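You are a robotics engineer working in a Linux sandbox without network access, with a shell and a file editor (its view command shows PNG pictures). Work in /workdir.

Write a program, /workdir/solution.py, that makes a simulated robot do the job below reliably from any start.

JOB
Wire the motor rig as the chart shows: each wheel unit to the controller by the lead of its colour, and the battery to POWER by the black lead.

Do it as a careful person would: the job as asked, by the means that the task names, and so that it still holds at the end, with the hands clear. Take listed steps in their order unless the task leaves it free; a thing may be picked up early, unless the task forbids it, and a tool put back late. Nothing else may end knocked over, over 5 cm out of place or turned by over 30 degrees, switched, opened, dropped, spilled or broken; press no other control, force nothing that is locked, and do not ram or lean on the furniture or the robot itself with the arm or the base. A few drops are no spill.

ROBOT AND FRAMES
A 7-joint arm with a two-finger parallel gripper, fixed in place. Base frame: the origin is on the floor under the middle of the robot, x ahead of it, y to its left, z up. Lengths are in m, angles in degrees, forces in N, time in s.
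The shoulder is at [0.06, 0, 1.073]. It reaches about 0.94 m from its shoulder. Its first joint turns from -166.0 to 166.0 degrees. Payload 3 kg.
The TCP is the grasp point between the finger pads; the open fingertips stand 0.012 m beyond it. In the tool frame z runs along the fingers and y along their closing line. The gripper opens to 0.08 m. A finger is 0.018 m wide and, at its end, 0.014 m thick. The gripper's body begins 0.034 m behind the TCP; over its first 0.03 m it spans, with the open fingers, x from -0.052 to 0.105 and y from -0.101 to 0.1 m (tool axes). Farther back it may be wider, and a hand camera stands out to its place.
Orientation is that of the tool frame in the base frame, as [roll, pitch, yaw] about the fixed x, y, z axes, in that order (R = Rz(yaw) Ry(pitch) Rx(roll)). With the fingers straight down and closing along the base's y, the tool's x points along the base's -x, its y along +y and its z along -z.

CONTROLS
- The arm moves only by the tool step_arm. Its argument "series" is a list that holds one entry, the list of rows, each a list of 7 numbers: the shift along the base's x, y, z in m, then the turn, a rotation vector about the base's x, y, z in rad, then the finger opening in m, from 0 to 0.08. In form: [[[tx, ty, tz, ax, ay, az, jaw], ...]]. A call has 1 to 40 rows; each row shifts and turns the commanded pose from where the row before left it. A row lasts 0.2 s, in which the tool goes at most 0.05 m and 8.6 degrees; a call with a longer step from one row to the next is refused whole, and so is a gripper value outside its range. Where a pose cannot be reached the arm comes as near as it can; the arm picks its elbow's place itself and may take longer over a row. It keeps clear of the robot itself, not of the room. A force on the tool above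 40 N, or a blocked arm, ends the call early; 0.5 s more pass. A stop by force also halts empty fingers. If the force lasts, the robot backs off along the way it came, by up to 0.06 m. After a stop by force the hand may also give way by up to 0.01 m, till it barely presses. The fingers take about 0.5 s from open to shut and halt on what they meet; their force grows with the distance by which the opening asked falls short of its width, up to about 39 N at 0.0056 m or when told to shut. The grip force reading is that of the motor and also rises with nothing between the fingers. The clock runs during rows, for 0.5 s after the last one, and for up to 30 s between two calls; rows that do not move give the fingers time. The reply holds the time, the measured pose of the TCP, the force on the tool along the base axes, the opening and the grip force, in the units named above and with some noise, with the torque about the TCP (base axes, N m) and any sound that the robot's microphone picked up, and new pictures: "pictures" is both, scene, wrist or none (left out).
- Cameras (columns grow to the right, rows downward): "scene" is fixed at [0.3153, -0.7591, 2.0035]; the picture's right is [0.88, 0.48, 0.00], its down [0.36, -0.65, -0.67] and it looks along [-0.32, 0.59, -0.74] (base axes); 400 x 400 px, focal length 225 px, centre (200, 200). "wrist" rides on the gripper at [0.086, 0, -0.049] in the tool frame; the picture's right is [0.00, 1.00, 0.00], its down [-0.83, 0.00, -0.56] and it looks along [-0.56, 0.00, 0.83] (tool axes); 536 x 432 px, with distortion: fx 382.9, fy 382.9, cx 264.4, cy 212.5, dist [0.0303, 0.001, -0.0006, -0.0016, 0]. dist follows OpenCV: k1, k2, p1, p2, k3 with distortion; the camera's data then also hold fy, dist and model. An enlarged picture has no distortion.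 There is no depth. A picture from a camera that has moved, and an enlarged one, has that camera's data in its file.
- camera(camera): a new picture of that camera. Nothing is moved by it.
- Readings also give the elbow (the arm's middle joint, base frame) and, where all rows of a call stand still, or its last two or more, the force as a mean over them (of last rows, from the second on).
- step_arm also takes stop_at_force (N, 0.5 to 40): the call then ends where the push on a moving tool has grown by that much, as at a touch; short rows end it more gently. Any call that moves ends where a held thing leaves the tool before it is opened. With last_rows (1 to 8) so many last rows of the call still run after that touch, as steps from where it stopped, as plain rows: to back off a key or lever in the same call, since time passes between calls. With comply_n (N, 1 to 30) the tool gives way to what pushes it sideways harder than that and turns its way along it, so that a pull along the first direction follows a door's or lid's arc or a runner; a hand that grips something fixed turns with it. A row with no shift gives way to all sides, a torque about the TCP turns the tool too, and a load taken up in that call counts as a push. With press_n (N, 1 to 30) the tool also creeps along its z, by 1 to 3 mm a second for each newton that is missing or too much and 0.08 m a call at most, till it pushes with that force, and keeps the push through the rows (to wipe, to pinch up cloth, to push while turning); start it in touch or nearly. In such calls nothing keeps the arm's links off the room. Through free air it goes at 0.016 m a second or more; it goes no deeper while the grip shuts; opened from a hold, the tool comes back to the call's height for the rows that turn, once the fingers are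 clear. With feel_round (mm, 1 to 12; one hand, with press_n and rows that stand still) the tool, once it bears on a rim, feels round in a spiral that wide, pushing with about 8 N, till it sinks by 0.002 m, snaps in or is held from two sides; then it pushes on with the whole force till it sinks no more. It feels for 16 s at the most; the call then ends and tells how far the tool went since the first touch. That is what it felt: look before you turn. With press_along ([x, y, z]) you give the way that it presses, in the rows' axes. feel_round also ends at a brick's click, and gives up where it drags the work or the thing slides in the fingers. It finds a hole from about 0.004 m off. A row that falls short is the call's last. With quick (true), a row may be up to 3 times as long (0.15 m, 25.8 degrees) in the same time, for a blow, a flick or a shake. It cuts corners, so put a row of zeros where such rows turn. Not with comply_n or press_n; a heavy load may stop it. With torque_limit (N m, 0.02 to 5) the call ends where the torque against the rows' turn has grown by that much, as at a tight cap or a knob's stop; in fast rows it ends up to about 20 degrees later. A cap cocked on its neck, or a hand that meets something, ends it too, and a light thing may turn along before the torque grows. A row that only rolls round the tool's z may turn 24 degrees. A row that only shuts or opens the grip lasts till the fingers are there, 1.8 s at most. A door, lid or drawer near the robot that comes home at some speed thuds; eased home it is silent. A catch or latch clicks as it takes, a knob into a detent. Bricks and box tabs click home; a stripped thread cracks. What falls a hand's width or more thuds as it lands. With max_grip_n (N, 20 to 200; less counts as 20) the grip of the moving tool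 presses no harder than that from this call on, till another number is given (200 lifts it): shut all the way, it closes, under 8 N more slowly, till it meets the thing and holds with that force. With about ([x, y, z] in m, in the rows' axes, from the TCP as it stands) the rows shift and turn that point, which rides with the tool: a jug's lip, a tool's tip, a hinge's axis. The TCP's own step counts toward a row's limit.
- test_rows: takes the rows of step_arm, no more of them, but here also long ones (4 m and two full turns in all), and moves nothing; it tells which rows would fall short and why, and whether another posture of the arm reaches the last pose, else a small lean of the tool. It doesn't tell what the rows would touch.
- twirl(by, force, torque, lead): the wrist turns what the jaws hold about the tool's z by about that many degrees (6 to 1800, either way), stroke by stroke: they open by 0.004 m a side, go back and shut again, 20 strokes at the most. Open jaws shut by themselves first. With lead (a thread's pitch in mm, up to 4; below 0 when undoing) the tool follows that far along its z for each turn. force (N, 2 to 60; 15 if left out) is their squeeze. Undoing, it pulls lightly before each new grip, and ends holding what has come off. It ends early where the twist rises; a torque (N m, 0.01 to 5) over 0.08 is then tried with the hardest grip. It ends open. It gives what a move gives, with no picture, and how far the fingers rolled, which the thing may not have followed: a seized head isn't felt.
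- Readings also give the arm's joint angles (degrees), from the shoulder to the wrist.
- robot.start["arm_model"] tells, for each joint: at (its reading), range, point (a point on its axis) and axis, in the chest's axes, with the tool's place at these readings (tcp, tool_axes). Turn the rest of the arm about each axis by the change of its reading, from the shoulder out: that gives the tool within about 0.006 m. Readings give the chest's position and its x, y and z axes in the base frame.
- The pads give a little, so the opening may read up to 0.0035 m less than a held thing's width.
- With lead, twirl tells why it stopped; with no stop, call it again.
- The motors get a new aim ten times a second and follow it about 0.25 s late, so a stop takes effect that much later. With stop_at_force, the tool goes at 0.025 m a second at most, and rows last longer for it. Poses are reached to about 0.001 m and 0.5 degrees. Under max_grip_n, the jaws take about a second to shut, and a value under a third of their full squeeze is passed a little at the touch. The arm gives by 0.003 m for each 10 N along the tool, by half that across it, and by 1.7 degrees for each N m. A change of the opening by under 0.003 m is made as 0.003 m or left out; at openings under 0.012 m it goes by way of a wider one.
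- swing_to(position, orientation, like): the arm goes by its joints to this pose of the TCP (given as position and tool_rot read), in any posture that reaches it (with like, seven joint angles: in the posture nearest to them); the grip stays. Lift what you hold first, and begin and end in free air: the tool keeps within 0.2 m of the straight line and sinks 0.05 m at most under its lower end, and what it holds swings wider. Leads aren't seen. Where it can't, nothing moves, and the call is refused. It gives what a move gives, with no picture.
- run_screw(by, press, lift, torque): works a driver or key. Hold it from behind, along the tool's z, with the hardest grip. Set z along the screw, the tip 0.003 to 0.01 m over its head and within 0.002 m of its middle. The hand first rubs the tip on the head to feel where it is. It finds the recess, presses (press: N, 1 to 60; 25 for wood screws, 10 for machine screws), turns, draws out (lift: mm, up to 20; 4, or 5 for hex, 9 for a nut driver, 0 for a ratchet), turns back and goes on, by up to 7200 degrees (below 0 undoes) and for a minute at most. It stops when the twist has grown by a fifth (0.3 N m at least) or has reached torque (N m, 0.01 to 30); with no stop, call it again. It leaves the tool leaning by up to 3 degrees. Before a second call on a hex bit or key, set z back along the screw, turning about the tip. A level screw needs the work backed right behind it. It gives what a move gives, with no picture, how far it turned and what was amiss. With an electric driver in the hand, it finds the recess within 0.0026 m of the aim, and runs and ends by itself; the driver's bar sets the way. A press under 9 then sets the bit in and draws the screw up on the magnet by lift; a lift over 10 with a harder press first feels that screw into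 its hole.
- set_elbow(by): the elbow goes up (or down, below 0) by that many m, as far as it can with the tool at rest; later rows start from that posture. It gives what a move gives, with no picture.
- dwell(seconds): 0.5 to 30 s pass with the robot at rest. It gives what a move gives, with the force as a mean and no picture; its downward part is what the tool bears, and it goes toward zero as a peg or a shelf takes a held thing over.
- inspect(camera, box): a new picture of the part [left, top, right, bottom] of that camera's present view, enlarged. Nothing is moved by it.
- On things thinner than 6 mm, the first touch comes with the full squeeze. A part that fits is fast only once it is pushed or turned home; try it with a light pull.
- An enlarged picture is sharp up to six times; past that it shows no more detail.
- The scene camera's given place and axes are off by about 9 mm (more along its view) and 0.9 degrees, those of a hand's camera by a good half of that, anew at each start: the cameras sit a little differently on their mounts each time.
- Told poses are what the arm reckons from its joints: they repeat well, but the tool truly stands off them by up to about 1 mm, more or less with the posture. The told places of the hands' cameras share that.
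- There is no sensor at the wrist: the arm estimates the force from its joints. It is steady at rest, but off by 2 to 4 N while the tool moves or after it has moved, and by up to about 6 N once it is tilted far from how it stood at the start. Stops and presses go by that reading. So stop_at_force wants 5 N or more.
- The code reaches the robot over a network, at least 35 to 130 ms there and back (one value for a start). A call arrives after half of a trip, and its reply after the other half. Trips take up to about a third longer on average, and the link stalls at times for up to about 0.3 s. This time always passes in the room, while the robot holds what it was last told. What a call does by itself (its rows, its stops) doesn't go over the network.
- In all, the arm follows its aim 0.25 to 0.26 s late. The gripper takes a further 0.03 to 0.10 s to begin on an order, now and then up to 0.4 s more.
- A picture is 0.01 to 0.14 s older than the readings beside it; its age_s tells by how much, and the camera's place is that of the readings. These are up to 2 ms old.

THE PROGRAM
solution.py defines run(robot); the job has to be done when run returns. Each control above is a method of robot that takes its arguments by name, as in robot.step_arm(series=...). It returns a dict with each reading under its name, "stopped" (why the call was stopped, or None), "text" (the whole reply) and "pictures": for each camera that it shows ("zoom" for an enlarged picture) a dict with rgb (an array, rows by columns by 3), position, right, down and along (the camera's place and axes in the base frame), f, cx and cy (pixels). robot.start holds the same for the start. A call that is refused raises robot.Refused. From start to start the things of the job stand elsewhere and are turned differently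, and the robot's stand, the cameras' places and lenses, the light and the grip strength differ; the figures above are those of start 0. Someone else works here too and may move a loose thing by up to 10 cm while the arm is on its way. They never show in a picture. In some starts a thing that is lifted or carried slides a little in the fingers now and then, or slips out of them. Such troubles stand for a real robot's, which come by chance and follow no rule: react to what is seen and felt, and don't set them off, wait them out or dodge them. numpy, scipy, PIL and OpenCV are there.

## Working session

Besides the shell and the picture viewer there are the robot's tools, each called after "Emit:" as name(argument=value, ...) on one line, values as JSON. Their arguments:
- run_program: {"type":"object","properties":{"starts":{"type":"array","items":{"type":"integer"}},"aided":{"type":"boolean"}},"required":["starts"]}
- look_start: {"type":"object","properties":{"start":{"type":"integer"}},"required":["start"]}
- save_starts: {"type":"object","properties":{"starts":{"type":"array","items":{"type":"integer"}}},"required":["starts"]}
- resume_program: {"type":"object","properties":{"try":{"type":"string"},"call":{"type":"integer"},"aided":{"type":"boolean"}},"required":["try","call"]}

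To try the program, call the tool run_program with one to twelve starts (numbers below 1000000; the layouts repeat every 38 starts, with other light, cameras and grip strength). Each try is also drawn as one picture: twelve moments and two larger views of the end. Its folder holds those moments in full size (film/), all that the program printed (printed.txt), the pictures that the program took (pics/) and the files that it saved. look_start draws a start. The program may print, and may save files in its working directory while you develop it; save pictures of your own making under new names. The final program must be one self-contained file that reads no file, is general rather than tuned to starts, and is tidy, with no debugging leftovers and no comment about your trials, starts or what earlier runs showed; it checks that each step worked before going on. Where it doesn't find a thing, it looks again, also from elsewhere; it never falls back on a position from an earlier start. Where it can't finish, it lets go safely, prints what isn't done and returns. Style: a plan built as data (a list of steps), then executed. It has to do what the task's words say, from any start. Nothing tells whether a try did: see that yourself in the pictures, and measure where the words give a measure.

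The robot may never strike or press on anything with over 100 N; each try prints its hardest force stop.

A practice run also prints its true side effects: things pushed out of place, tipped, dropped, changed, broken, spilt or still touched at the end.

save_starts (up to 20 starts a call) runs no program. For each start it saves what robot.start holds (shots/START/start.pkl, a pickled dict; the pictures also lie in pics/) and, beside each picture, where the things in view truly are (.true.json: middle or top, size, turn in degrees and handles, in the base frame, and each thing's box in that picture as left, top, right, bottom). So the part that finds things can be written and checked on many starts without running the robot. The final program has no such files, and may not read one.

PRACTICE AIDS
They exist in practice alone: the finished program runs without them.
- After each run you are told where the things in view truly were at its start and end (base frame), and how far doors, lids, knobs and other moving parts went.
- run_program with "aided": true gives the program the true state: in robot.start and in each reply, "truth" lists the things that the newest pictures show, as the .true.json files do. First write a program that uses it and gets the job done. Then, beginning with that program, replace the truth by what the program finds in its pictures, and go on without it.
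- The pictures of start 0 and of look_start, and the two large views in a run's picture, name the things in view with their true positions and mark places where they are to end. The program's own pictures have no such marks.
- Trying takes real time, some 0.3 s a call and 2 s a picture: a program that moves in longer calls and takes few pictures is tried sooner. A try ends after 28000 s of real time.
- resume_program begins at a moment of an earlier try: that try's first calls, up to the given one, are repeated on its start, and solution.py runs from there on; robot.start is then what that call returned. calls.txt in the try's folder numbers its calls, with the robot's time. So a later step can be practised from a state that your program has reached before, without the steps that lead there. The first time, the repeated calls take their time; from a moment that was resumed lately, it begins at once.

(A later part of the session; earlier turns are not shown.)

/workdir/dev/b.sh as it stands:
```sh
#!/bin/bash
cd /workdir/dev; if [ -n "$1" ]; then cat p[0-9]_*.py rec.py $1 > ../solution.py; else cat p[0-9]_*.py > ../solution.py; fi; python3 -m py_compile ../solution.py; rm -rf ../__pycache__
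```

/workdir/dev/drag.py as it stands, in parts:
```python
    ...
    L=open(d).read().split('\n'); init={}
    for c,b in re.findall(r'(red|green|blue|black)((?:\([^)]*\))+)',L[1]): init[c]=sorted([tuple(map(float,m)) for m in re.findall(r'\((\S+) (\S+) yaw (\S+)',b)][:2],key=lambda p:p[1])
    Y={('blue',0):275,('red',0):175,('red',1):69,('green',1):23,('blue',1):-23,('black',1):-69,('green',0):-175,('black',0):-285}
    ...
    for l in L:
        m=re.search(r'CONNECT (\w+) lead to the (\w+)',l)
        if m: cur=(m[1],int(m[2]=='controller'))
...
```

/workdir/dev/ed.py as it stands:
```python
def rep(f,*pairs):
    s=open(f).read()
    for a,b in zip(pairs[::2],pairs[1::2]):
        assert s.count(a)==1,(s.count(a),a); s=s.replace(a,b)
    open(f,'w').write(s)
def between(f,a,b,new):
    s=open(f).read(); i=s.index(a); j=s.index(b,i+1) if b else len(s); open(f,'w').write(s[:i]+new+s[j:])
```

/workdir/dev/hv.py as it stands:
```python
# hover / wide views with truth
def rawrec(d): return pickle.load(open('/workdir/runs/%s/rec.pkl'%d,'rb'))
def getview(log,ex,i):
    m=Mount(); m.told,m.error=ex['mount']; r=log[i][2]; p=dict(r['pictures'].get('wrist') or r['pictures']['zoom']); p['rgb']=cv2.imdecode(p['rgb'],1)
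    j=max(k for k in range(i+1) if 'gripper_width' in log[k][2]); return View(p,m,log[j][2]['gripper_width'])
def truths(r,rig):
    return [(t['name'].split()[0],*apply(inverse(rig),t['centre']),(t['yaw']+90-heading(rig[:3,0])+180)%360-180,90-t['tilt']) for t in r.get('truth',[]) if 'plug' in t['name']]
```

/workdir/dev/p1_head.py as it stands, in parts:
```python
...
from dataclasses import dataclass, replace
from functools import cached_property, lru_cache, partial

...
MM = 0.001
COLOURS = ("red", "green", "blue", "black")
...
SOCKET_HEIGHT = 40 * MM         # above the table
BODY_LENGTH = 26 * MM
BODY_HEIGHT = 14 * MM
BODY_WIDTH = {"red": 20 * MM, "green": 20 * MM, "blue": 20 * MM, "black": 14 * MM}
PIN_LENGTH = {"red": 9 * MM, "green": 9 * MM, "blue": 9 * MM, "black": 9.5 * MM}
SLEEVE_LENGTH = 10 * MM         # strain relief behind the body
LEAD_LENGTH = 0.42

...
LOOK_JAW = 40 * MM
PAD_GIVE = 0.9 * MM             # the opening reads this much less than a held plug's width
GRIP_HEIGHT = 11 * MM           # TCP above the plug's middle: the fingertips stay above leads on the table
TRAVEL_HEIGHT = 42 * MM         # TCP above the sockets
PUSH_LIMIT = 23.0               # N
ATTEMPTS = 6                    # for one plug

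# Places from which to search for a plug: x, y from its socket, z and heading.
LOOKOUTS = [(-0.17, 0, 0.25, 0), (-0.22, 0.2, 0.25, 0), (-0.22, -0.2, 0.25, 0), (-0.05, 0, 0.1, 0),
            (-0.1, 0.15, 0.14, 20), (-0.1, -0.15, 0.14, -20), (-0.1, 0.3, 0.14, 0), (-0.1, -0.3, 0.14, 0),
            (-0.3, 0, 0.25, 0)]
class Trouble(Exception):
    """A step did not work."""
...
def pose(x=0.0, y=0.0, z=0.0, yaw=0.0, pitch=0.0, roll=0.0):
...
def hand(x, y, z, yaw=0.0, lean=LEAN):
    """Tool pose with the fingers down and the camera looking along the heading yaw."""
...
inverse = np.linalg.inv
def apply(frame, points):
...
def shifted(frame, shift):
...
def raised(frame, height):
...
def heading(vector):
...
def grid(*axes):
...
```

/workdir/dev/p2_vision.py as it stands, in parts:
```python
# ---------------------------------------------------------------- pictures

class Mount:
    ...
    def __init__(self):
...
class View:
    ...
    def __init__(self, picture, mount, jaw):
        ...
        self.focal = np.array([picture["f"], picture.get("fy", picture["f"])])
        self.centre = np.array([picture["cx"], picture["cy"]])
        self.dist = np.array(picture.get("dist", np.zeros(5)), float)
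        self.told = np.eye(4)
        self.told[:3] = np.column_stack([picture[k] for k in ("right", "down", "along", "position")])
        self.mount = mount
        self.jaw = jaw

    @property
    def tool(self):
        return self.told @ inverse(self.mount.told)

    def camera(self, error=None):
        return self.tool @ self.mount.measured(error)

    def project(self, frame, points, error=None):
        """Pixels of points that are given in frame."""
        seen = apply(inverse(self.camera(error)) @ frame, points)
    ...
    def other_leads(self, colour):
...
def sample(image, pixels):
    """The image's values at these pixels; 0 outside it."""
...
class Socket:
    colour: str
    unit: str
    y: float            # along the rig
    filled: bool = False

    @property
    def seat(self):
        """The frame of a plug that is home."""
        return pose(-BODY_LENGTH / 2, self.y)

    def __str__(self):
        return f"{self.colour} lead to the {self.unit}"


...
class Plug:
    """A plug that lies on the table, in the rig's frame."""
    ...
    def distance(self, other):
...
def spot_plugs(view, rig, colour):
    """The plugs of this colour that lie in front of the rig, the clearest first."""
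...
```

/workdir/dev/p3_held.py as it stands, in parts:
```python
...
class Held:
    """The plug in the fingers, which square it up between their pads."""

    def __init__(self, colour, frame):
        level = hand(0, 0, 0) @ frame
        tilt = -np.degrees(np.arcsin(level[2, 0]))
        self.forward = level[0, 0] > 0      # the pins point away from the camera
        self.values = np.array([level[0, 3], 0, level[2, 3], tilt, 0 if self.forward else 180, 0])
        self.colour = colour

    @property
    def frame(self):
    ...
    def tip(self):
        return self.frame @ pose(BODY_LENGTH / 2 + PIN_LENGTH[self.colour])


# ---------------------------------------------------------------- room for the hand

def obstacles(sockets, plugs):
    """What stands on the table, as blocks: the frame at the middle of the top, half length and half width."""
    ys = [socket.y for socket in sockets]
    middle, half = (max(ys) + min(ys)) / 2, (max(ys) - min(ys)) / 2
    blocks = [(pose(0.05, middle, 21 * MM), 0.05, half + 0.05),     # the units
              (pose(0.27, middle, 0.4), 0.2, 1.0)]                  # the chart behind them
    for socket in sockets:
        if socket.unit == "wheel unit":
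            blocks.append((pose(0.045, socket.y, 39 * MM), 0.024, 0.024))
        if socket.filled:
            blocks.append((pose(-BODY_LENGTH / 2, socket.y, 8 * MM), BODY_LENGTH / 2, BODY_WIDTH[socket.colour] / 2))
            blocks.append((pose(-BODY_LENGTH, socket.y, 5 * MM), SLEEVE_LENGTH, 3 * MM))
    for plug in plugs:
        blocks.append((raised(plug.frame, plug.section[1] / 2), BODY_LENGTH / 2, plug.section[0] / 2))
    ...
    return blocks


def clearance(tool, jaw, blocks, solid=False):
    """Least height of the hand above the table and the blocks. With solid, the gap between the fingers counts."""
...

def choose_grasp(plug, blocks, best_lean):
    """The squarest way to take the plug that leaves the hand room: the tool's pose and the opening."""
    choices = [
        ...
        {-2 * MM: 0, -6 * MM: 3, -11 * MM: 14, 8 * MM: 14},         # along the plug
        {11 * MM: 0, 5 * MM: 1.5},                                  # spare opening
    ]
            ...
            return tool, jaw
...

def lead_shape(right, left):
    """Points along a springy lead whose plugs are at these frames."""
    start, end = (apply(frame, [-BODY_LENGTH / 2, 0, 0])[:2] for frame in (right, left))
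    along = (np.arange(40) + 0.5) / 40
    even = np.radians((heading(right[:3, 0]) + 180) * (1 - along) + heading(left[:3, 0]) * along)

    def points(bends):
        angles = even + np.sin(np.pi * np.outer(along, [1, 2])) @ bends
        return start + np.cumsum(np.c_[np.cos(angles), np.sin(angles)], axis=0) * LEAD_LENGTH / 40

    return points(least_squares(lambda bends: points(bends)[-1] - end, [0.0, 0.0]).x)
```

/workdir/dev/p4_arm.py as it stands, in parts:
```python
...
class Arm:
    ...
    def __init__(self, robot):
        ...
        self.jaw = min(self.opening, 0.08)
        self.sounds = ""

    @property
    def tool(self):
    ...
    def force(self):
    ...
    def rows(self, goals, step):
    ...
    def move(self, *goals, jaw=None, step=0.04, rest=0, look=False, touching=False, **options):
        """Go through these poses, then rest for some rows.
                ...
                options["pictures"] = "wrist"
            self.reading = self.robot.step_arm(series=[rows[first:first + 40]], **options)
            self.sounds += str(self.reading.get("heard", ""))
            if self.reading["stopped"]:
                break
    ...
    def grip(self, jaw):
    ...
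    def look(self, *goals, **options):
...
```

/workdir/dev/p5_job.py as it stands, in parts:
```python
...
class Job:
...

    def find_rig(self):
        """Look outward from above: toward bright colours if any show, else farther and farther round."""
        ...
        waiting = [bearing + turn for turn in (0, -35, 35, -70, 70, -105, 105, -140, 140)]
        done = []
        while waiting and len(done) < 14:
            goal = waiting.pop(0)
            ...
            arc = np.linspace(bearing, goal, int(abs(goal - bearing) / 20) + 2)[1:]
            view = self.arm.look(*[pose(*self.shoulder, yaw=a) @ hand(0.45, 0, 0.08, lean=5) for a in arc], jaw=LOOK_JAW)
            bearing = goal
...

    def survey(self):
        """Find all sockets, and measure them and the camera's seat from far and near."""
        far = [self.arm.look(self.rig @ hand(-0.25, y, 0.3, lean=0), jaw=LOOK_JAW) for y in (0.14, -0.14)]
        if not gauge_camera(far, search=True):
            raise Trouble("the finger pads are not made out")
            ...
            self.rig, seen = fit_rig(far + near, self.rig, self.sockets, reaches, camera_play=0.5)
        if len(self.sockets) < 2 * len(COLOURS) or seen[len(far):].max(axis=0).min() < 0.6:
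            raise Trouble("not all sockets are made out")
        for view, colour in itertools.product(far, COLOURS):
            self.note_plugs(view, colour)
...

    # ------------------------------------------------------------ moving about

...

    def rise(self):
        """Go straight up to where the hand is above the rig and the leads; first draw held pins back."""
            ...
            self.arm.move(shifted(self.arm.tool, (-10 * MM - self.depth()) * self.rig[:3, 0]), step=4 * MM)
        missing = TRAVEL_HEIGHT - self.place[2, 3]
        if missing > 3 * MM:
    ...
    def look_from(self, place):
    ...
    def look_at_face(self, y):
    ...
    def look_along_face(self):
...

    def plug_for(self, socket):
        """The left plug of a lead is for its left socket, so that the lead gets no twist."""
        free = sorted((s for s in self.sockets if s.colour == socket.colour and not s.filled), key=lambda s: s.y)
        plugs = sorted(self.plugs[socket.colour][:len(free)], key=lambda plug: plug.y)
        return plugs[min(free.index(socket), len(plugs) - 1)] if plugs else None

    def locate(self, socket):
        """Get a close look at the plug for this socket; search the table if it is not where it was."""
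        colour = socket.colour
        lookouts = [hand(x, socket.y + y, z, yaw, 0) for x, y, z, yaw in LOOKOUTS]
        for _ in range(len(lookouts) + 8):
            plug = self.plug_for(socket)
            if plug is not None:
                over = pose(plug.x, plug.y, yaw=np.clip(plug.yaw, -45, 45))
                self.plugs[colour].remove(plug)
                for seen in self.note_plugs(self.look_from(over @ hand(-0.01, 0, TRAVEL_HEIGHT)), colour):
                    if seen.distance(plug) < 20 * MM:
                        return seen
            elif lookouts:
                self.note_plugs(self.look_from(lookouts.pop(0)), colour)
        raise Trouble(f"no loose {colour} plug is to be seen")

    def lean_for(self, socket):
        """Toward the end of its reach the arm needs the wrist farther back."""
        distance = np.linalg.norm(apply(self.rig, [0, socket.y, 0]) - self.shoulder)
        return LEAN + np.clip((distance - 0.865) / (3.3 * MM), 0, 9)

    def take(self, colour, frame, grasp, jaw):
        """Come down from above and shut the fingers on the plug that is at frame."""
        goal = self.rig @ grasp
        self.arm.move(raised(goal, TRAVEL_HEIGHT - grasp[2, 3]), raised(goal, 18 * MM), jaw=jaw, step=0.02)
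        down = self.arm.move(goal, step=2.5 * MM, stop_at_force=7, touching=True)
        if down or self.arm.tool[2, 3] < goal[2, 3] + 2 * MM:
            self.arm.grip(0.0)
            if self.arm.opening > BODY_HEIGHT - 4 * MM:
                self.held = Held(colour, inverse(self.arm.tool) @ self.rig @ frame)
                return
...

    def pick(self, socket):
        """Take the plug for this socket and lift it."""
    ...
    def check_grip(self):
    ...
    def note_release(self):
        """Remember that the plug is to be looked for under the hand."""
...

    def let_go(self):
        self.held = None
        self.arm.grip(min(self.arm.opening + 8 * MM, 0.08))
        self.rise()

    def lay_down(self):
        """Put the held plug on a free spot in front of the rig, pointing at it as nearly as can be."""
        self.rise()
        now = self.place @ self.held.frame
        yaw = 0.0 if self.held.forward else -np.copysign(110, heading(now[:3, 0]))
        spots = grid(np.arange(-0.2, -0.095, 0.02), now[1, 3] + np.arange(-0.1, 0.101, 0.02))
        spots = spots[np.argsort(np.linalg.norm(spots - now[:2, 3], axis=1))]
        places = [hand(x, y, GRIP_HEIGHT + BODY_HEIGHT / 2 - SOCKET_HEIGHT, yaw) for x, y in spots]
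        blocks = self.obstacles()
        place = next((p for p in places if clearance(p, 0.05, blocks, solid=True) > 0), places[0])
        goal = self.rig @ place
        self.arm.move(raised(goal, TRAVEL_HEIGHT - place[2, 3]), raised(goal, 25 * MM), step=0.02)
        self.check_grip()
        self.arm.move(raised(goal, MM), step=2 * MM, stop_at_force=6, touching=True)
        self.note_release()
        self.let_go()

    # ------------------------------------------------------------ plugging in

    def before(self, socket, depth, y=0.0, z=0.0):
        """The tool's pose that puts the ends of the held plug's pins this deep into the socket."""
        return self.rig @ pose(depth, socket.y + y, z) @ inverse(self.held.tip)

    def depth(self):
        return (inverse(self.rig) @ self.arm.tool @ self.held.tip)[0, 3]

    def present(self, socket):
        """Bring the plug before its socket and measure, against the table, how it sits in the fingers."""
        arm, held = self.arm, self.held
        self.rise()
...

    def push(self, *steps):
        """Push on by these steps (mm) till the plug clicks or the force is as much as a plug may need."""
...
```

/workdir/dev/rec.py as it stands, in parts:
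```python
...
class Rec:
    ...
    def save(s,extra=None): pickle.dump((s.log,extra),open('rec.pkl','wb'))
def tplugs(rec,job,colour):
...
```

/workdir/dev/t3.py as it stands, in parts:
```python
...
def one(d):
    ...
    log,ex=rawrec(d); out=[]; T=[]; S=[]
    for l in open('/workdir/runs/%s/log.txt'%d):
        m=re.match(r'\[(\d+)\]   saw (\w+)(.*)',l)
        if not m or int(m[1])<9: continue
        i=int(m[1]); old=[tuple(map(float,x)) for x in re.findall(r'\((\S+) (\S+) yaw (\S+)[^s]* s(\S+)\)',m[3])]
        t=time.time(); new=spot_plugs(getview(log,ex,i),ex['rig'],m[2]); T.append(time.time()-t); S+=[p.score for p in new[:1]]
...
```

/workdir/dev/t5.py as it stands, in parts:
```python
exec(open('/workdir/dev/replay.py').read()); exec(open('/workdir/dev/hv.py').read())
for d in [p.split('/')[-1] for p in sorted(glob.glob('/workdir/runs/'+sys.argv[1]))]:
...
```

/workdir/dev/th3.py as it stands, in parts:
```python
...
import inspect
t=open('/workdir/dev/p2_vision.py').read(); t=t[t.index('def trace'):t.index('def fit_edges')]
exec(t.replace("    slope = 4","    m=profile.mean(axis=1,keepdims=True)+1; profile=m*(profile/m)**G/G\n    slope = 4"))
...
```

```bash
cd /workdir/dev && python3 - <<'E'
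exec(open('ed.py').read())
rep('p1_head.py','LEAD_LENGTH = 0.42','LEAD_LENGTH = 0.45','''PUSH_LIMIT = 23.0               # N
ATTEMPTS = 6                    # for one plug
''','''PUSH_LIMIT = 23.0               # N, till the click
SEAT_FORCE = 13.0               # N, after the click
ATTEMPTS = 6                    # for one plug
ROUNDS = 3                      # of plugging in and checking
''','from functools import','from typing import Callable\nfrom functools import')
s=open('p1_head.py').read().replace('from typing import Callable\n','').replace('partial\n','partial\nfrom typing import Callable\n'); open('p1_head.py','w').write(s)

rep('p3_held.py','''    def __init__(self, colour, frame):
        level''','''    def __init__(self, socket, frame):
        level''','''        self.colour = colour

''','''        self.socket = socket
        self.colour = socket.colour
        self.on_edge = False
        self.tangled = False                # another lead is between the fingers too

''','''        return self.frame @ pose(BODY_LENGTH / 2 + PIN_LENGTH[self.colour])
''','''        return self.frame @ pose(BODY_LENGTH / 2 + PIN_LENGTH[self.colour])

    def covered(self, view):
        """The share of the plug's top that other leads hide."""
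        top = grid(np.linspace(-0.5, 0.3, 9) * BODY_LENGTH, np.linspace(-0.4, 0.4, 17) * BODY_WIDTH[self.colour], [BODY_HEIGHT / 2])
        return sample(view.other_leads(self.colour), view.project(view.tool @ self.frame, top)).mean()
''','def choose_grasp(plug, blocks, best_lean):','def choose_grasp(plug, blocks, best_lean, best_spare):',
'''        {11 * MM: 0, 5 * MM: 1.5},                                  # spare''','''        {best_spare: 0, 5 * MM: 1.5},                               # spare''',
"blocks.append((pose(-BODY_LENGTH / 2, socket.y, 8 * MM), BODY","blocks.append((raised(socket.seat, 8 * MM), BODY")
between('p3_held.py','def lead_shape',None,'''def lead_shape(right, left):
    """Points along a springy lead, from the plug at one frame to the plug at the other."""
    start, end = (apply(frame, [-BODY_LENGTH / 2, 0, 0])[:2] for frame in (right, left))
    along = (np.arange(45) + 0.5) / 45
    even = np.radians((heading(right[:3, 0]) + 180) * (1 - along) + heading(left[:3, 0]) * along)

    def points(bends):
        angles = even + np.sin(np.pi * np.outer(along, [1, 2])) @ bends
        return start + np.cumsum(np.c_[np.cos(angles), np.sin(angles)], axis=0) * LEAD_LENGTH / len(along)

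    bends = least_squares(lambda bends: points(bends)[-1] - end, [0.0, 0.0]).x
    return np.vstack([right[:2, 3], start, points(bends), left[:2, 3]])


def crowding(frame, cable):
    """From 0 to 1: how likely the fingers are to catch this cable when they take the plug at frame."""
    spine = apply(frame, np.outer([-20, -10, 0, 10], [MM, 0, 0]))[:, :2]
    return 1 / (1 + (np.linalg.norm(cable[:, None] - spine, axis=2).min() / (24 * MM)) ** 4)


def best_order(sockets, places):
    """The order of the free sockets in which other leads come least near each plug when it is taken.

    places holds the frame of the loose plug for each free socket.
    """
    pairs = {colour: sorted((s for s in sockets if s.colour == colour), key=lambda s: s.y) for colour in COLOURS}

    @lru_cache(maxsize=None)
    def cable(colour, loose):
        return lead_shape(*(places[s] if s in loose else s.seat for s in pairs[colour]))

    def risk(socket, waiting):
        place, total = places[socket], 0.0
        for colour, pair in pairs.items():
            loose = waiting.intersection(pair)
            if colour == socket.colour:
                after = cable(colour, loose - {socket})
                total += np.clip((60 * MM - after[-1, 1] + after[0, 1]) / (60 * MM), 0, 1)   # its ends would cross
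            elif len(loose) == 2:
                total += 0.35 * crowding(place, cable(colour, loose))    # it lies below the fingertips
            else:
                total += (2 if place[0, 3] > -70 * MM else 1) * crowding(place, cable(colour, loose))
        return total

    @lru_cache(maxsize=None)
    def best(waiting):
        ways = [(risk(s, waiting) + best(waiting - {s})[0], s) for s in sockets if s in waiting]
        cost, first = min(ways, key=lambda way: way[0], default=(0.0, None))
        return cost, ([first] + best(waiting - {first})[1] if ways else [])

    return best(frozenset(places))[1]


''')

rep('p4_arm.py','self.sounds = ""\n\n','self.sounds = set()\n\n','''            self.reading = self.robot.step_arm(series=[rows[first:first + 40]], **options)
            self.sounds += str(self.reading.get("heard", ""))
''','''            self.reading = self.robot.step_arm(series=[rows[first:first + 40]], **options)
            self.sounds |= {sound for sound in ("snap", "pop") if sound in str(self.reading.get("heard"))}
''')

f='p5_job.py'
rep(f,'def find_rig(self):','def find_rig(self, attempt):','''        done = []
        while''','''        outward = hand((0.45, 0.55, 0.38)[attempt], 0, 0.08, lean=5)
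        done = []
        while''','@ hand(0.45, 0, 0.08, lean=5) for a','@ outward for a',
'def survey(self):','def survey(self, attempt):','''        far = [self.arm.look(self.rig @ hand(-0.25, y, 0.3, lean=0), jaw=LOOK_JAW) for y in (0.14, -0.14)]
''','''        x, y, z = ((-0.25, 0.14, 0.3), (-0.2, 0.16, 0.26), (-0.27, 0.11, 0.34))[attempt]
        far = [self.look_from(hand(x, side * y, z, lean=0)) for side in (1, -1)]
''','.max(axis=0).min() < 0.6:','.max(axis=0).min() < 0.6 - 0.15 * attempt:')
between(f,'        for view, colour in itertools.product(far, COLOURS):','    # ------------------------------------------------------------ moving','''        for view in far:
            self.note_plugs(view)

    def free(self, colour):
        """The sockets of this colour that wait for a plug, from right to left."""
        return sorted((s for s in self.sockets if s.colour == colour and not s.filled), key=lambda s: s.y)

    def note_plugs(self, view):
        """Find the loose plugs in this picture, by colour, and remember them."""
        found = {colour: spot_plugs(view, self.rig, colour) for colour in COLOURS if self.free(colour)}
        for colour, plugs in found.items():
            kept = [old for old in self.plugs[colour] if all(old.distance(new) > 15 * MM for new in plugs)]
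            self.plugs[colour] = (plugs + kept)[:len(self.free(colour))]
        return found

    def find_plugs(self, attempt):
        """Look over the table till every loose plug has been seen."""
        lookouts = [hand(x, y, z, yaw, 0) for x, y, z, yaw in LOOKOUTS[3 * attempt:][:3]]
        while any(len(self.plugs[colour]) < len(self.free(colour)) for colour in COLOURS):
            if not lookouts:
                raise Trouble("some are not to be seen")
            self.note_plugs(self.look_from(lookouts.pop(0)))

''')
rep(f,'def rise(self):','def rise(self, height=TRAVEL_HEIGHT):','missing = TRAVEL_HEIGHT - self','missing = height - self')
between(f,'    def plug_for','    def lean_for','''    def plug_for(self, socket):
        """The left plug of a lead is for its left socket, so that the lead gets no twist."""
        plugs = sorted(self.plugs[socket.colour], key=lambda plug: plug.y)
        return plugs[min(self.free(socket.colour).index(socket), len(plugs) - 1)] if plugs else None

    def end_for(self, socket):
        """The frame at which this socket's plug is thought to be; good enough to plan round the leads."""
        if socket.filled:
            return socket.seat
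        plug = self.plug_for(socket)
        return plug.frame if plug else pose(-0.15, socket.y)

    def cable(self, colour):
        return lead_shape(*(self.end_for(s) for s in sorted(self.sockets, key=lambda s: s.y) if s.colour == colour))

    def locate(self, socket):
        """Get a close look at the plug for this socket; search the table if it is not where it was."""
        colour = socket.colour
        lookouts = [hand(x, np.clip(socket.y + y, -0.42, 0.42), z, yaw, 0) for x, y, z, yaw in LOOKOUTS]
        for _ in range(len(lookouts) + 4):
            if lookouts and len(self.plugs[colour]) < len(self.free(colour)):
                self.note_plugs(self.look_from(lookouts.pop(0)))
            plug = self.plug_for(socket)
            if plug is None:
                continue
            over = pose(plug.x, plug.y, yaw=np.clip(plug.yaw, -45, 45))
            self.plugs[colour].remove(plug)
            found = self.note_plugs(self.look_from(over @ hand(-0.01, 0, TRAVEL_HEIGHT)))[colour]
            for seen in found:
                if seen in self.plugs[colour] and seen.distance(plug) < 20 * MM:
                    return seen
            self.plugs[colour] = [seen for seen in self.plugs[colour] if seen in found]
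        raise Trouble(f"no loose {colour} plug is to be seen")

''')
rep(f,'def take(self, colour, frame','def take(self, socket, frame','Held(colour, inverse','Held(socket, inverse')
between(f,'    def pick(self','    @property\n    def dropped','''    def pick(self, socket, spare):
        """Take the plug for this socket, lift it, and see that it alone has come along."""
        plug = self.locate(socket)
        self.take(socket, plug.frame, *choose_grasp(plug, self.obstacles(but=plug), self.lean_for(socket), spare))
        self.plugs[plug.colour].remove(plug)
        arm, held = self.arm, self.held
        view = arm.look(raised(arm.aim, TRAVEL_HEIGHT - self.place[2, 3]), step=0.02)
        self.check_grip()
        excess = arm.opening + PAD_GIVE - BODY_WIDTH[plug.colour]
        held.on_edge = excess < -4 * MM
        held.tangled = held.covered(view) > 0.06 or (abs(excess) > MM and not held.on_edge)
        if held.tangled:
            raise Trouble("another lead is caught in the fingers")
        if held.on_edge or not held.forward:
            raise Trouble("the plug has to be turned first")

''')
between(f,'    def let_go','    # ------------------------------------------------------------ plugging','''    def let_go(self):
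        self.held = None
        self.arm.grip(min(self.arm.opening + 8 * MM, 0.08))
        self.rise(TRAVEL_HEIGHT + 30 * MM)

    def lay_down(self):
        """Put the held plug on a spot that is clear of other leads, pointing at the rig as nearly as can be.

        A plug that is held on edge is let go just above the table, so that its lead rolls it flat.
        """
        self.rise()
        held, blocks = self.held, self.obstacles()
        here = self.place[:2, 3]
        cables = [self.cable(colour) for colour in COLOURS if colour != held.colour]
        other = next(s for s in self.sockets if s.colour == held.colour and s is not held.socket)
        side = np.sign(held.socket.y - other.y)

        def cost(spot):
            way = np.linalg.norm(spot - here)
            span = side * (spot[1] - self.end_for(other)[1, 3])
            return (way + 0.3 * abs(spot[1] - held.socket.y) + 2 * abs(span - np.clip(span, 0.07, 0.25))
                    + 0.4 * sum(crowding(pose(*spot), cable) for cable in cables) + (held.tangled and way < 0.05))

        spots = sorted(grid(np.arange(-0.21, -0.065, 0.02), here[1] + np.arange(-0.12, 0.121, 0.015)), key=cost)
        places = [hand(x, y, GRIP_HEIGHT + BODY_HEIGHT / 2 - SOCKET_HEIGHT, 0 if held.forward else -110 * side) for x, y in spots]
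        place = next((p for p in places if clearance(p, 0.05, blocks, solid=True) > 0), places[0])
        goal = self.rig @ place
        self.arm.move(raised(goal, TRAVEL_HEIGHT - place[2, 3]), raised(goal, 30 * MM), step=0.02)
        if not held.on_edge:
            self.arm.move(raised(goal, MM), step=2.5 * MM, stop_at_force=6, touching=True)
        self.note_release()
        self.let_go()

''')
between(f,'    def push(self',None,'''    def push(self, steps, limit, to_click=True):
        """Push on by these steps (mm) till the force is over the limit, or the plug clicks."""
        arm, inward = self.arm, self.rig[:3, 0]
        for step in steps:
            if -arm.force @ inward > limit or (to_click and "snap" in arm.sounds):
                return
            arm.move(shifted(arm.aim, step * MM * inward), step=1.2 * MM, rest=2, touching=True)
            self.check_grip()

    def insert(self, socket):
        """Plug in; where the pins bear on the rim, feel round for the holes."""
        arm = self.arm
        for radius in (3, 5):
            self.present(socket)
            for depth, step in ((-9, 15), (-4.5, 4), (-1.5, 4)):
                arm.move(self.before(socket, depth * MM), step=step * MM, rest=1)
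            arm.sounds.discard("snap")
            self.push([5], PUSH_LIMIT)
            if self.depth() < 1.3 * MM:
                arm.move(shifted(arm.tool, -MM * self.rig[:3, 0]), step=2 * MM, touching=True)
                arm.move(rest=2, press_n=9, feel_round=radius, press_along=self.rig[:3, 0].tolist(), touching=True)
            if self.depth() > 1.3 * MM:
                self.push([3, 3, 2.5, 2, 2, 2, 2], PUSH_LIMIT)
            if "snap" in arm.sounds:
                return self.leave_in(socket)
        raise Trouble("the plug does not click in")

    def leave_in(self, socket):
        """Seat the plug against the panel, ease off and let go."""
        self.push([2, 2], SEAT_FORCE, to_click=False)
        socket.filled = True
        self.held = None
        self.arm.move(shifted(self.arm.tool, MM * self.rig[:3, 0]), step=2 * MM, touching=True)
        self.let_go()

    def press_home(self, socket, gap):
        """Take hold of a plug that is partly in, and push it all the way."""
        frame = pose(-gap) @ socket.seat
        grasp = frame @ hand(-3 * MM, 0, GRIP_HEIGHT - 2 * MM, lean=self.lean_for(socket))
        self.take(socket, frame, grasp, BODY_WIDTH[socket.colour] + 9 * MM)
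        self.arm.sounds.discard("snap")
        self.push([2] * 9, PUSH_LIMIT)
        self.leave_in(socket)

    def empty_hand(self):
        if self.held is not None and not self.dropped:
            self.lay_down()
        elif self.held is not None:
            self.note_release()
            self.let_go()
        self.rise()

    def connect(self, socket, attempt):
        """Fetch the plug and plug it in."""
        self.empty_hand()
        if "pop" in self.arm.sounds:
            self.review()
        gap = gap_at(self.look_at_face(socket.y), self.rig, socket) if socket.tried else None
        if gap is not None:
            return self.press_home(socket, max(gap, 0.0))
        self.pick(socket, spare=(7, 7, 12)[attempt % 3] * MM)
        socket.tried = True
        self.insert(socket)

    def review(self):
        """Look which plugs are still home."""
        self.arm.sounds.discard("pop")
        views = self.look_along_face()
        for socket in self.sockets:
            view = min(views, key=lambda view: abs((inverse(self.rig) @ view.tool)[1, 3] - socket.y))
            gap = gap_at(view, self.rig, socket)
            socket.filled = socket.filled and gap is not None and gap < 2.6 * MM

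    def check(self, attempt):
        self.empty_hand()
        self.review()
        if not all(socket.filled for socket in self.sockets):
            raise Trouble("not every plug is home")

    def withdraw(self, attempt):
        self.empty_hand()
        self.arm.move(self.rig @ hand(-0.2, 0, 0.3, lean=0), jaw=LOOK_JAW)


# ---------------------------------------------------------------- the plan

@dataclass
class Step:
    name: str
    action: Callable    # is told how many attempts went before, and raises Trouble if it does not work
    attempts: int = 3
    vital: bool = False     # the steps after it cannot do without it


def survey_plan(job):
    return [Step("find the rig", job.find_rig, vital=True),
            Step("measure the sockets", job.survey, vital=True),
            Step("find the plugs", job.find_plugs)]


def wiring_plan(job):
    order = best_order(job.sockets, {s: job.end_for(s) for s in job.sockets if not s.filled})
    return [*(Step(f"connect the {socket}", partial(job.connect, socket), ATTEMPTS) for socket in order),
            Step("check the wiring", job.check, attempts=1, vital=True)]


def execute(plan, robot):
    """Take the steps in turn, each anew after a mishap. Tells whether the vital ones worked."""
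    for step in plan:
        for attempt in range(step.attempts):
            try:
                step.action(attempt)
                break
            except (Trouble, robot.Refused) as trouble:
                print(f"{step.name}: {trouble}")
        else:
            if step.vital:
                return False
    return True


def run(robot):
    job = Job(robot)
    if not execute(survey_plan(job), robot):
        print("Not done: no lead is plugged in.")
        return
    wired = any(execute(wiring_plan(job), robot) for _ in range(ROUNDS))
    execute([Step("take the hand away", job.withdraw)], robot)
    missing = [f"the {socket}" for socket in job.sockets if not socket.filled]
    print("The rig is wired." if wired else f"Not done: {', '.join(missing) or 'the last check'}.")
''')
rep('p2_vision.py','''    filled: bool = False

''','''    filled: bool = False
    tried: bool = False     # a plug has been brought to it

''')
E
cat > e5.py <<'E'
_print=print
def print(*a,**k):
    if k or a[0]=='filled' or a[0].startswith('Not'): _print(*a,**k)
U=np.array([1e3,1e3,1e3,1,1,1])
LIMIT=800
def instrument(job,rec):
    out=open('log.txt','w'); arm=job.arm; job.ev=[]; job.gaps=[]
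    def say(*a): print('[%d]'%(len(rec.log)-1),*a,file=out,flush=True)
    def ev(s): job.ev.append('%d:%s'%(len(rec.log)-1,s))
    def wrap(name,after=None,before=None,o=job):
        f=getattr(o,name)
        def g(*a,**k):
            if before: before(*a)
            try: r=f(*a,**k)
            except Trouble as e:
                if not hasattr(e,'said'): e.said=1; say('  TROUBLE in',name,e); ev(str(e).replace('the ','')[:24] if 'arm was' not in str(e) else str(e)[20:60])
                raise
            if after: after(r,*a)
            return r
        setattr(o,name,g)
    near=lambda c,p: min(tplugs(rec,job,c)+[np.zeros(5)],key=lambda t:np.linalg.norm(t[:3]-p*1000))
    wrap('find_rig'); wrap('survey'); wrap('check')
    wrap('find_plugs',lambda r,a:say('rig',job.rig[:3,3]*1000,round(heading(job.rig[:3,0]),2),'mount',arm.mount.error*U,'\n',*[c+''.join(map(pl,p)) for c,p in job.plugs.items()]))
    def start(s,a): job.cur=s; say('CONNECT',s,a)
    wrap('connect',before=start)
    def saw(r,v):
        if hasattr(job,'cur'): c=job.cur.colour; say('  saw',c,*map(pl,r.get(c,[])),*tplugs(rec,job,c))
    wrap('note_plugs',saw)
    def loc0(s): job.n0=len(rec.log)
    wrap('locate',lambda r,s:ev('search%d'%(len(rec.log)-job.n0)) if len(rec.log)-job.n0>1 else 0,loc0)
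    wrap('pick',lambda r,p:say('  picked',arm.opening,arm.reading['grasp_force'],job.held.values*U,'cover %.2f'%job.held.covered(arm.last_view)))
    wrap('lay_down',before=lambda:say('  LAY DOWN'))
    wrap('press_home',before=lambda s,g:(say('  PRESS HOME',g),ev('press')))
    def pres(seen,s):
        P=inverse(job.rig)@arm.last_view.tool@job.held.frame; c=apply(P,[-0.0005,0,0]); t=near(s.colour,c)
        say('  hold',job.held.values*U,*(('err',c*1000-t[:3],round(np.degrees(-P[2,0])-t[4],1),'yaw',t[3]) if t.any() else ()))
    wrap('present',pres)
    def mv(r,*a):
        if arm.reading['time_s']>LIMIT: raise SystemError('too long')
        if 'feel_round' in rec.log[-1][1]: ev('feel')
        if 'pop' in str(arm.reading.get('heard')): ev('POP')
        if arm.reading['stopped']: say('    STOP',arm.reading['stopped'][:200])
        if job.held is not None and hasattr(job,'cur') and job.depth()>-0.0025:
            P=inverse(job.rig@pose(0,job.cur.y))@arm.tool@job.held.tip; say('      ',(P[:3,3]*1000).round(1),'F',(arm.force@job.rig[:3,:3]).round(1),arm.reading.get('heard',''))
        elif arm.reading.get('heard'): say('    heard',arm.reading['heard'])
    wrap('move',mv,o=arm)
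    global gap_at
    g0=gap_at
    def gap_at(v,r,s):
        g=g0(v,r,s); job.gaps.append('-' if g is None else '%.1f'%(g*1000)); return g
    job.wrap=wrap; job.say=say; job.note=ev
_run=run; _Job=Job
def tweak(job): pass
def run(robot):
    global Job
    rec=Rec(robot); job=_Job(rec); instrument(job,rec); tweak(job); Job=lambda r:job
    try:
        _run(rec); job.arm.look()
    finally:
        print('filled',sum(s.filled for s in job.sockets),*job.ev,'|',*job.gaps[-8:]); rec.save({'rig':job.rig,'mount':(job.arm.mount.told,job.arm.mount.error),'ys':[(s.colour,s.unit,s.y) for s in job.sockets]})
E
cat > t6.py <<'E'
exec(open('/workdir/dev/replay.py').read()); exec(open('/workdir/dev/hv.py').read())
import re,time
for d in [p.split('/')[-1] for p in sorted(glob.glob('/workdir/runs/'+sys.argv[1]))]:
    log,ex=rawrec(d); L=open('/workdir/runs/%s/log.txt'%d).read().split('\n')
    S=[Socket(*s) for s in ex['ys']]; places={}
    for c,b in re.findall(r'(red|green|blue|black)((?:\([^)]*\))+)',[l for l in L if l.startswith(' red')][0]):
        P=sorted([tuple(map(float,m)) for m in re.findall(r'\((\S+) (\S+) yaw (\S+)',b)][:2],key=lambda p:p[1])
        for s,p in zip(sorted([s for s in S if s.colour==c],key=lambda s:s.y),P): places[s]=Plug(c,p[0]/1000,p[1]/1000,p[2]).frame
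    src=open('/workdir/dev/p3_held.py').read().replace('return best(frozenset(places))[1]','return best(frozenset(places)),risk'); exec(src)
    t=time.time(); (cost,o),risk=best_order(S,places)
    print(d,'%.2f %.1fs'%(cost,time.time()-t),*['%s-%s:%.2f'%(s.colour,s.unit[0],risk(s,frozenset(o[i:]))) for i,s in enumerate(o)])
    C=[]
    for l in L:
        m=re.search(r'CONNECT (\w+)',l)
        if m: c=m[1]
        m=re.match(r'\[(\d+)\]   picked.*\[(.*)\]',l)
        if m:
            i=int(m[1])+1
            if 'wrist' not in log[i][2]['pictures']: continue
            h=Held(Socket(c,'',0),np.eye(4)); h.values=np.array(m[2].split(),float)/[1e3,1e3,1e3,1,1,1]; C.append('%.2f'%h.covered(getview(log,ex,i)))
    print('    cover',*C)
E
python3 t6.py '013*'
```

```text
013_start1 1.93 0.1s red-c:0.02 black-b:0.00 green-c:0.16 green-w:0.98 black-c:0.01 blue-c:0.74 red-w:0.00 blue-w:0.01
    cover 0.00 0.00 0.00 0.00 0.00 0.00 0.00 0.13
013_start13 0.85 0.1s blue-w:0.12 red-c:0.07 green-c:0.01 black-c:0.09 green-w:0.02 black-b:0.00 blue-c:0.53 red-w:0.02
    cover 0.00 0.00 0.00 0.00 0.00 0.00 0.00 0.00 0.00
013_start2 0.60 0.1s blue-c:0.09 red-c:0.03 blue-w:0.05 red-w:0.03 green-c:0.31 black-c:0.07 green-w:0.02 black-b:0.00
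    cover 0.00 0.00 0.00 0.00 0.00 0.00 0.00 0.00 0.00 0.00
013_start3 0.69 0.1s red-c:0.12 black-b:0.35 green-c:0.15 blue-c:0.01 red-w:0.02 blue-w:0.00 black-c:0.02 green-w:0.01
    cover 0.00 0.00 0.00 0.00 0.00 0.00 0.00 0.00
013_start4 0.50 0.1s red-c:0.43 green-c:0.00 green-w:0.00 blue-c:0.01 red-w:0.04 blue-w:0.00 black-c:0.01 black-b:0.00
    cover 0.00 0.00 0.00 0.00 0.00 0.00 0.00 0.00 0.00 0.00
013_start5 0.70 0.1s green-c:0.02 red-c:0.63 green-w:0.00 blue-c:0.00 red-w:0.02 blue-w:0.00 black-c:0.02 black-b:0.00
    cover 0.00 0.00 0.00 0.00 0.00 0.00 0.00 0.00
013_start6 2.03 0.1s black-c:0.01 black-b:0.00 green-w:0.08 green-c:0.04 blue-w:0.00 red-c:1.86 blue-c:0.03 red-w:0.01
    cover 0.00 0.00 0.00 0.00 0.00 0.00 0.00 0.32
013_start7 0.78 0.1s red-c:0.25 green-c:0.10 black-b:0.06 green-w:0.06 blue-c:0.01 red-w:0.27 blue-w:0.00 black-c:0.03
    cover 0.00 0.00 0.00 0.00 0.00 0.00 0.00 0.00 0.00
```

```bash
cd /workdir/dev && python3 - <<'E'
exec(open('ed.py').read())
between('p3_held.py','def best_order',None,'''class Forecast:
    """Foresees where the leads will lie, from the frame of the loose plug for each free socket.

    A stage of the work is given as the set of sockets that are still waiting.
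    """

    def __init__(self, sockets, places):
        self.places = places
        self.pairs = {c: sorted((s for s in sockets if s.colour == c), key=lambda s: s.y) for c in COLOURS}
        self.shapes = {}

    def ends(self, colour, waiting):
        return {s: self.places[s] if s in waiting else s.seat for s in self.pairs[colour]}

    def cable(self, colour, waiting):
        key = (colour, *(s in waiting for s in self.pairs[colour]))
        if key not in self.shapes:
            self.shapes[key] = lead_shape(*self.ends(colour, waiting).values())
        return self.shapes[key]

    def other_cables(self, socket, waiting):
        return [self.cable(colour, waiting) for colour in COLOURS if colour != socket.colour]

    def risk(self, socket, waiting):
        """How much other leads are in the way at this socket's plug; those that lie flat count less."""
        place = self.places[socket]
        lifted = 2.0 if place[0, 3] > -70 * MM else 1.0
        return sum((0.35 if set(pair) <= set(waiting) else lifted) * crowding(place, self.cable(colour, waiting))
                   for colour, pair in self.pairs.items() if colour != socket.colour)

    def order(self):
        """The order of the free sockets in which the leads are least in each other's way."""
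        def cost(socket, waiting):
            right, left = self.ends(socket.colour, waiting - {socket}).values()
            crossing = np.clip(1 - (left - right)[1, 3] / (60 * MM), 0, 1)
            risk = self.risk(socket, waiting)
            return crossing + min(risk, 0.6 + 0.1 * risk)

        @lru_cache(maxsize=None)
        def best(waiting):
            ways = [(cost(s, waiting) + best(waiting - {s})[0], [s] + best(waiting - {s})[1])
                    for s in self.places if s in waiting]
            return min(ways, key=lambda way: way[0], default=(0.0, []))

        return best(frozenset(self.places))[1]

    def moves_aside(self, order):
        """For each plug that would get buried: its socket, the turn before which to move it, and the cables to shun."""
        for turn, socket in enumerate(order):
            risks = [self.risk(socket, order[earlier:]) - 0.01 * earlier for earlier in range(turn + 1)]
            if risks[-1] > min(risks) + 0.4:
                yield socket, np.argmin(risks), self.other_cables(socket, order[turn:])

    def drawback(self, socket, frame, cables):
        """How ill a spot suits this socket's plug: on a lead, its own lead on a plug, or that lead crossed or stretched."""
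        right, left = {**self.ends(socket.colour, self.places), socket: frame}.values()
        span, own = (left - right)[1, 3], lead_shape(right, left)
        return (sum(crowding(frame, cable) for cable in self.other_cables(socket, self.places) + list(cables))
                + 0.6 * sum(crowding(place, own) for s, place in self.places.items() if s.colour != socket.colour)
                + 8 * abs(span - np.clip(span, 0.07, 0.28)))


''')
f='p5_job.py'
between(f,'    def end_for','    def locate','''    def forecast(self):
        plugs = {socket: self.plug_for(socket) for socket in self.sockets if not socket.filled}
        return Forecast(self.sockets, {s: plug.frame if plug else s.seat for s, plug in plugs.items()})

''')
between(f,'    def lay_down','        places = [hand(','''    def lay_down(self, cables=()):
        """Put the held plug down clear of the leads and of these cables, pointing at the rig as nearly as can be.

        A plug that is held on edge is let go just above the table, so that its lead rolls it flat.
        """
        self.rise()
        held, blocks, forecast = self.held, self.obstacles(), self.forecast()
        here = self.place[:2, 3]
        side = 2 * forecast.pairs[held.colour].index(held.socket) - 1

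        def cost(spot):
            way = np.linalg.norm(spot - here)
            return (forecast.drawback(held.socket, pose(*spot), cables) + 2 * way + abs(spot[1] - held.socket.y)
                    + 2 * (held.tangled and way < 50 * MM))

        spots = sorted(grid(np.arange(-0.21, -0.045, 0.02), here[1] + np.arange(-0.12, 0.121, 0.012)), key=cost)
''')
rep(f,'''    def connect(self''','''    def move_aside(self, socket, cables, attempt):
        """Put the plug for this socket where these cables will not come to lie."""
        self.empty_hand()
        self.pick(socket, attempt)
        self.lay_down(cables)

    def connect(self''','self.pick(socket, spare=(7, 7, 12)[attempt % 3] * MM)','self.pick(socket, attempt)',
'def pick(self, socket, spare):','def pick(self, socket, attempt):','''        plug = self.locate(socket)
''','''        plug = self.locate(socket)
        spare = (7, 7, 12)[attempt % 3] * MM
''','clearance(p, 0.05, blocks, solid=True)','clearance(p, 0.04, blocks, solid=True)')
between(f,'def wiring_plan','def execute','''def wiring_plan(job):
    forecast = job.forecast()
    order = forecast.order()
    moves = list(forecast.moves_aside(order))
    plan = []
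    for turn, socket in enumerate(order):
        plan += [Step(f"move aside the {other}", partial(job.move_aside, other, cables))
                 for other, when, cables in moves if when == turn]
        plan.append(Step(f"connect the {socket}", partial(job.connect, socket), ATTEMPTS))
    return plan + [Step("check the wiring", job.check, attempts=1, vital=True)]


''')
rep('e5.py',"    wrap('connect',before=start)\n","    wrap('connect',before=start)\n    def aside(s,c,a): job.cur=s; say('ASIDE',s,a); ev('aside')\n    wrap('move_aside',before=aside)\n","wrap('pick',lambda r,p:","wrap('pick',lambda r,p,a:","before=lambda:say('  LAY DOWN')","before=lambda *a:say('  LAY DOWN')")
between('t6.py',"    src=open",None,'''    F=Forecast(S,places); o=F.order()
    print(d,*['%s-%s:%.2f'%(s.colour,s.unit[0],F.risk(s,o[i:])) for i,s in enumerate(o)])
    for s,k,cables in F.moves_aside(o):
        G=Forecast(S,{q:places[q] for q in o[k:]}); here=places[s][:2,3]; t=time.time()
        sp=min(grid(np.arange(-0.21, -0.045, 0.02), here[1] + np.arange(-0.12, 0.121, 0.012)),key=lambda p:G.drawback(s,pose(*p),cables)+2*np.linalg.norm(p-here)+abs(p[1]-s.y))
        print('    aside',s,k,here*1000,sp*1000,'%.2f'%G.drawback(s,pose(*sp),cables),'%.1fs'%(time.time()-t))
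''')
E
python3 t6.py '013*'; bash b.sh e5.py
```

```text
013_start1 red-c:0.02 red-w:0.00 black-b:0.00 green-w:0.98 green-c:0.03 black-c:0.01 blue-c:1.00 blue-w:0.01
    aside green lead to the wheel unit 2 [-129.3 -104.3] [-110.  -140.3] 0.19 0.2s
    aside blue lead to the controller 0 [-156.9  171.6] [-150.   111.6] 0.19 0.2s
013_start13 blue-w:0.12 red-c:0.02 green-c:0.01 black-c:0.09 green-w:0.02 black-b:0.00 blue-c:0.53 red-w:0.02
013_start2 blue-c:0.09 red-c:0.03 blue-w:0.05 red-w:0.03 green-c:0.31 black-c:0.07 green-w:0.02 black-b:0.00
013_start3 red-c:0.00 black-b:0.35 green-c:0.15 blue-c:0.01 red-w:0.02 blue-w:0.00 black-c:0.02 green-w:0.01
013_start4 red-c:0.00 green-w:0.00 green-c:0.00 blue-c:0.01 red-w:0.04 blue-w:0.00 black-c:0.01 black-b:0.00
013_start5 green-c:0.02 red-c:0.30 green-w:0.00 blue-c:0.00 red-w:0.02 blue-w:0.00 black-c:0.02 black-b:0.00
013_start6 black-b:0.00 black-c:0.01 green-w:0.08 green-c:0.04 blue-c:0.01 blue-w:0.00 red-c:1.95 red-w:0.01
    aside red lead to the controller 2 [-38.9  36.1] [-210.    60.1] 0.16 0.2s
013_start7 red-c:0.04 green-c:0.10 black-b:0.06 green-w:0.06 blue-c:0.01 red-w:0.27 blue-w:0.00 black-c:0.03
```

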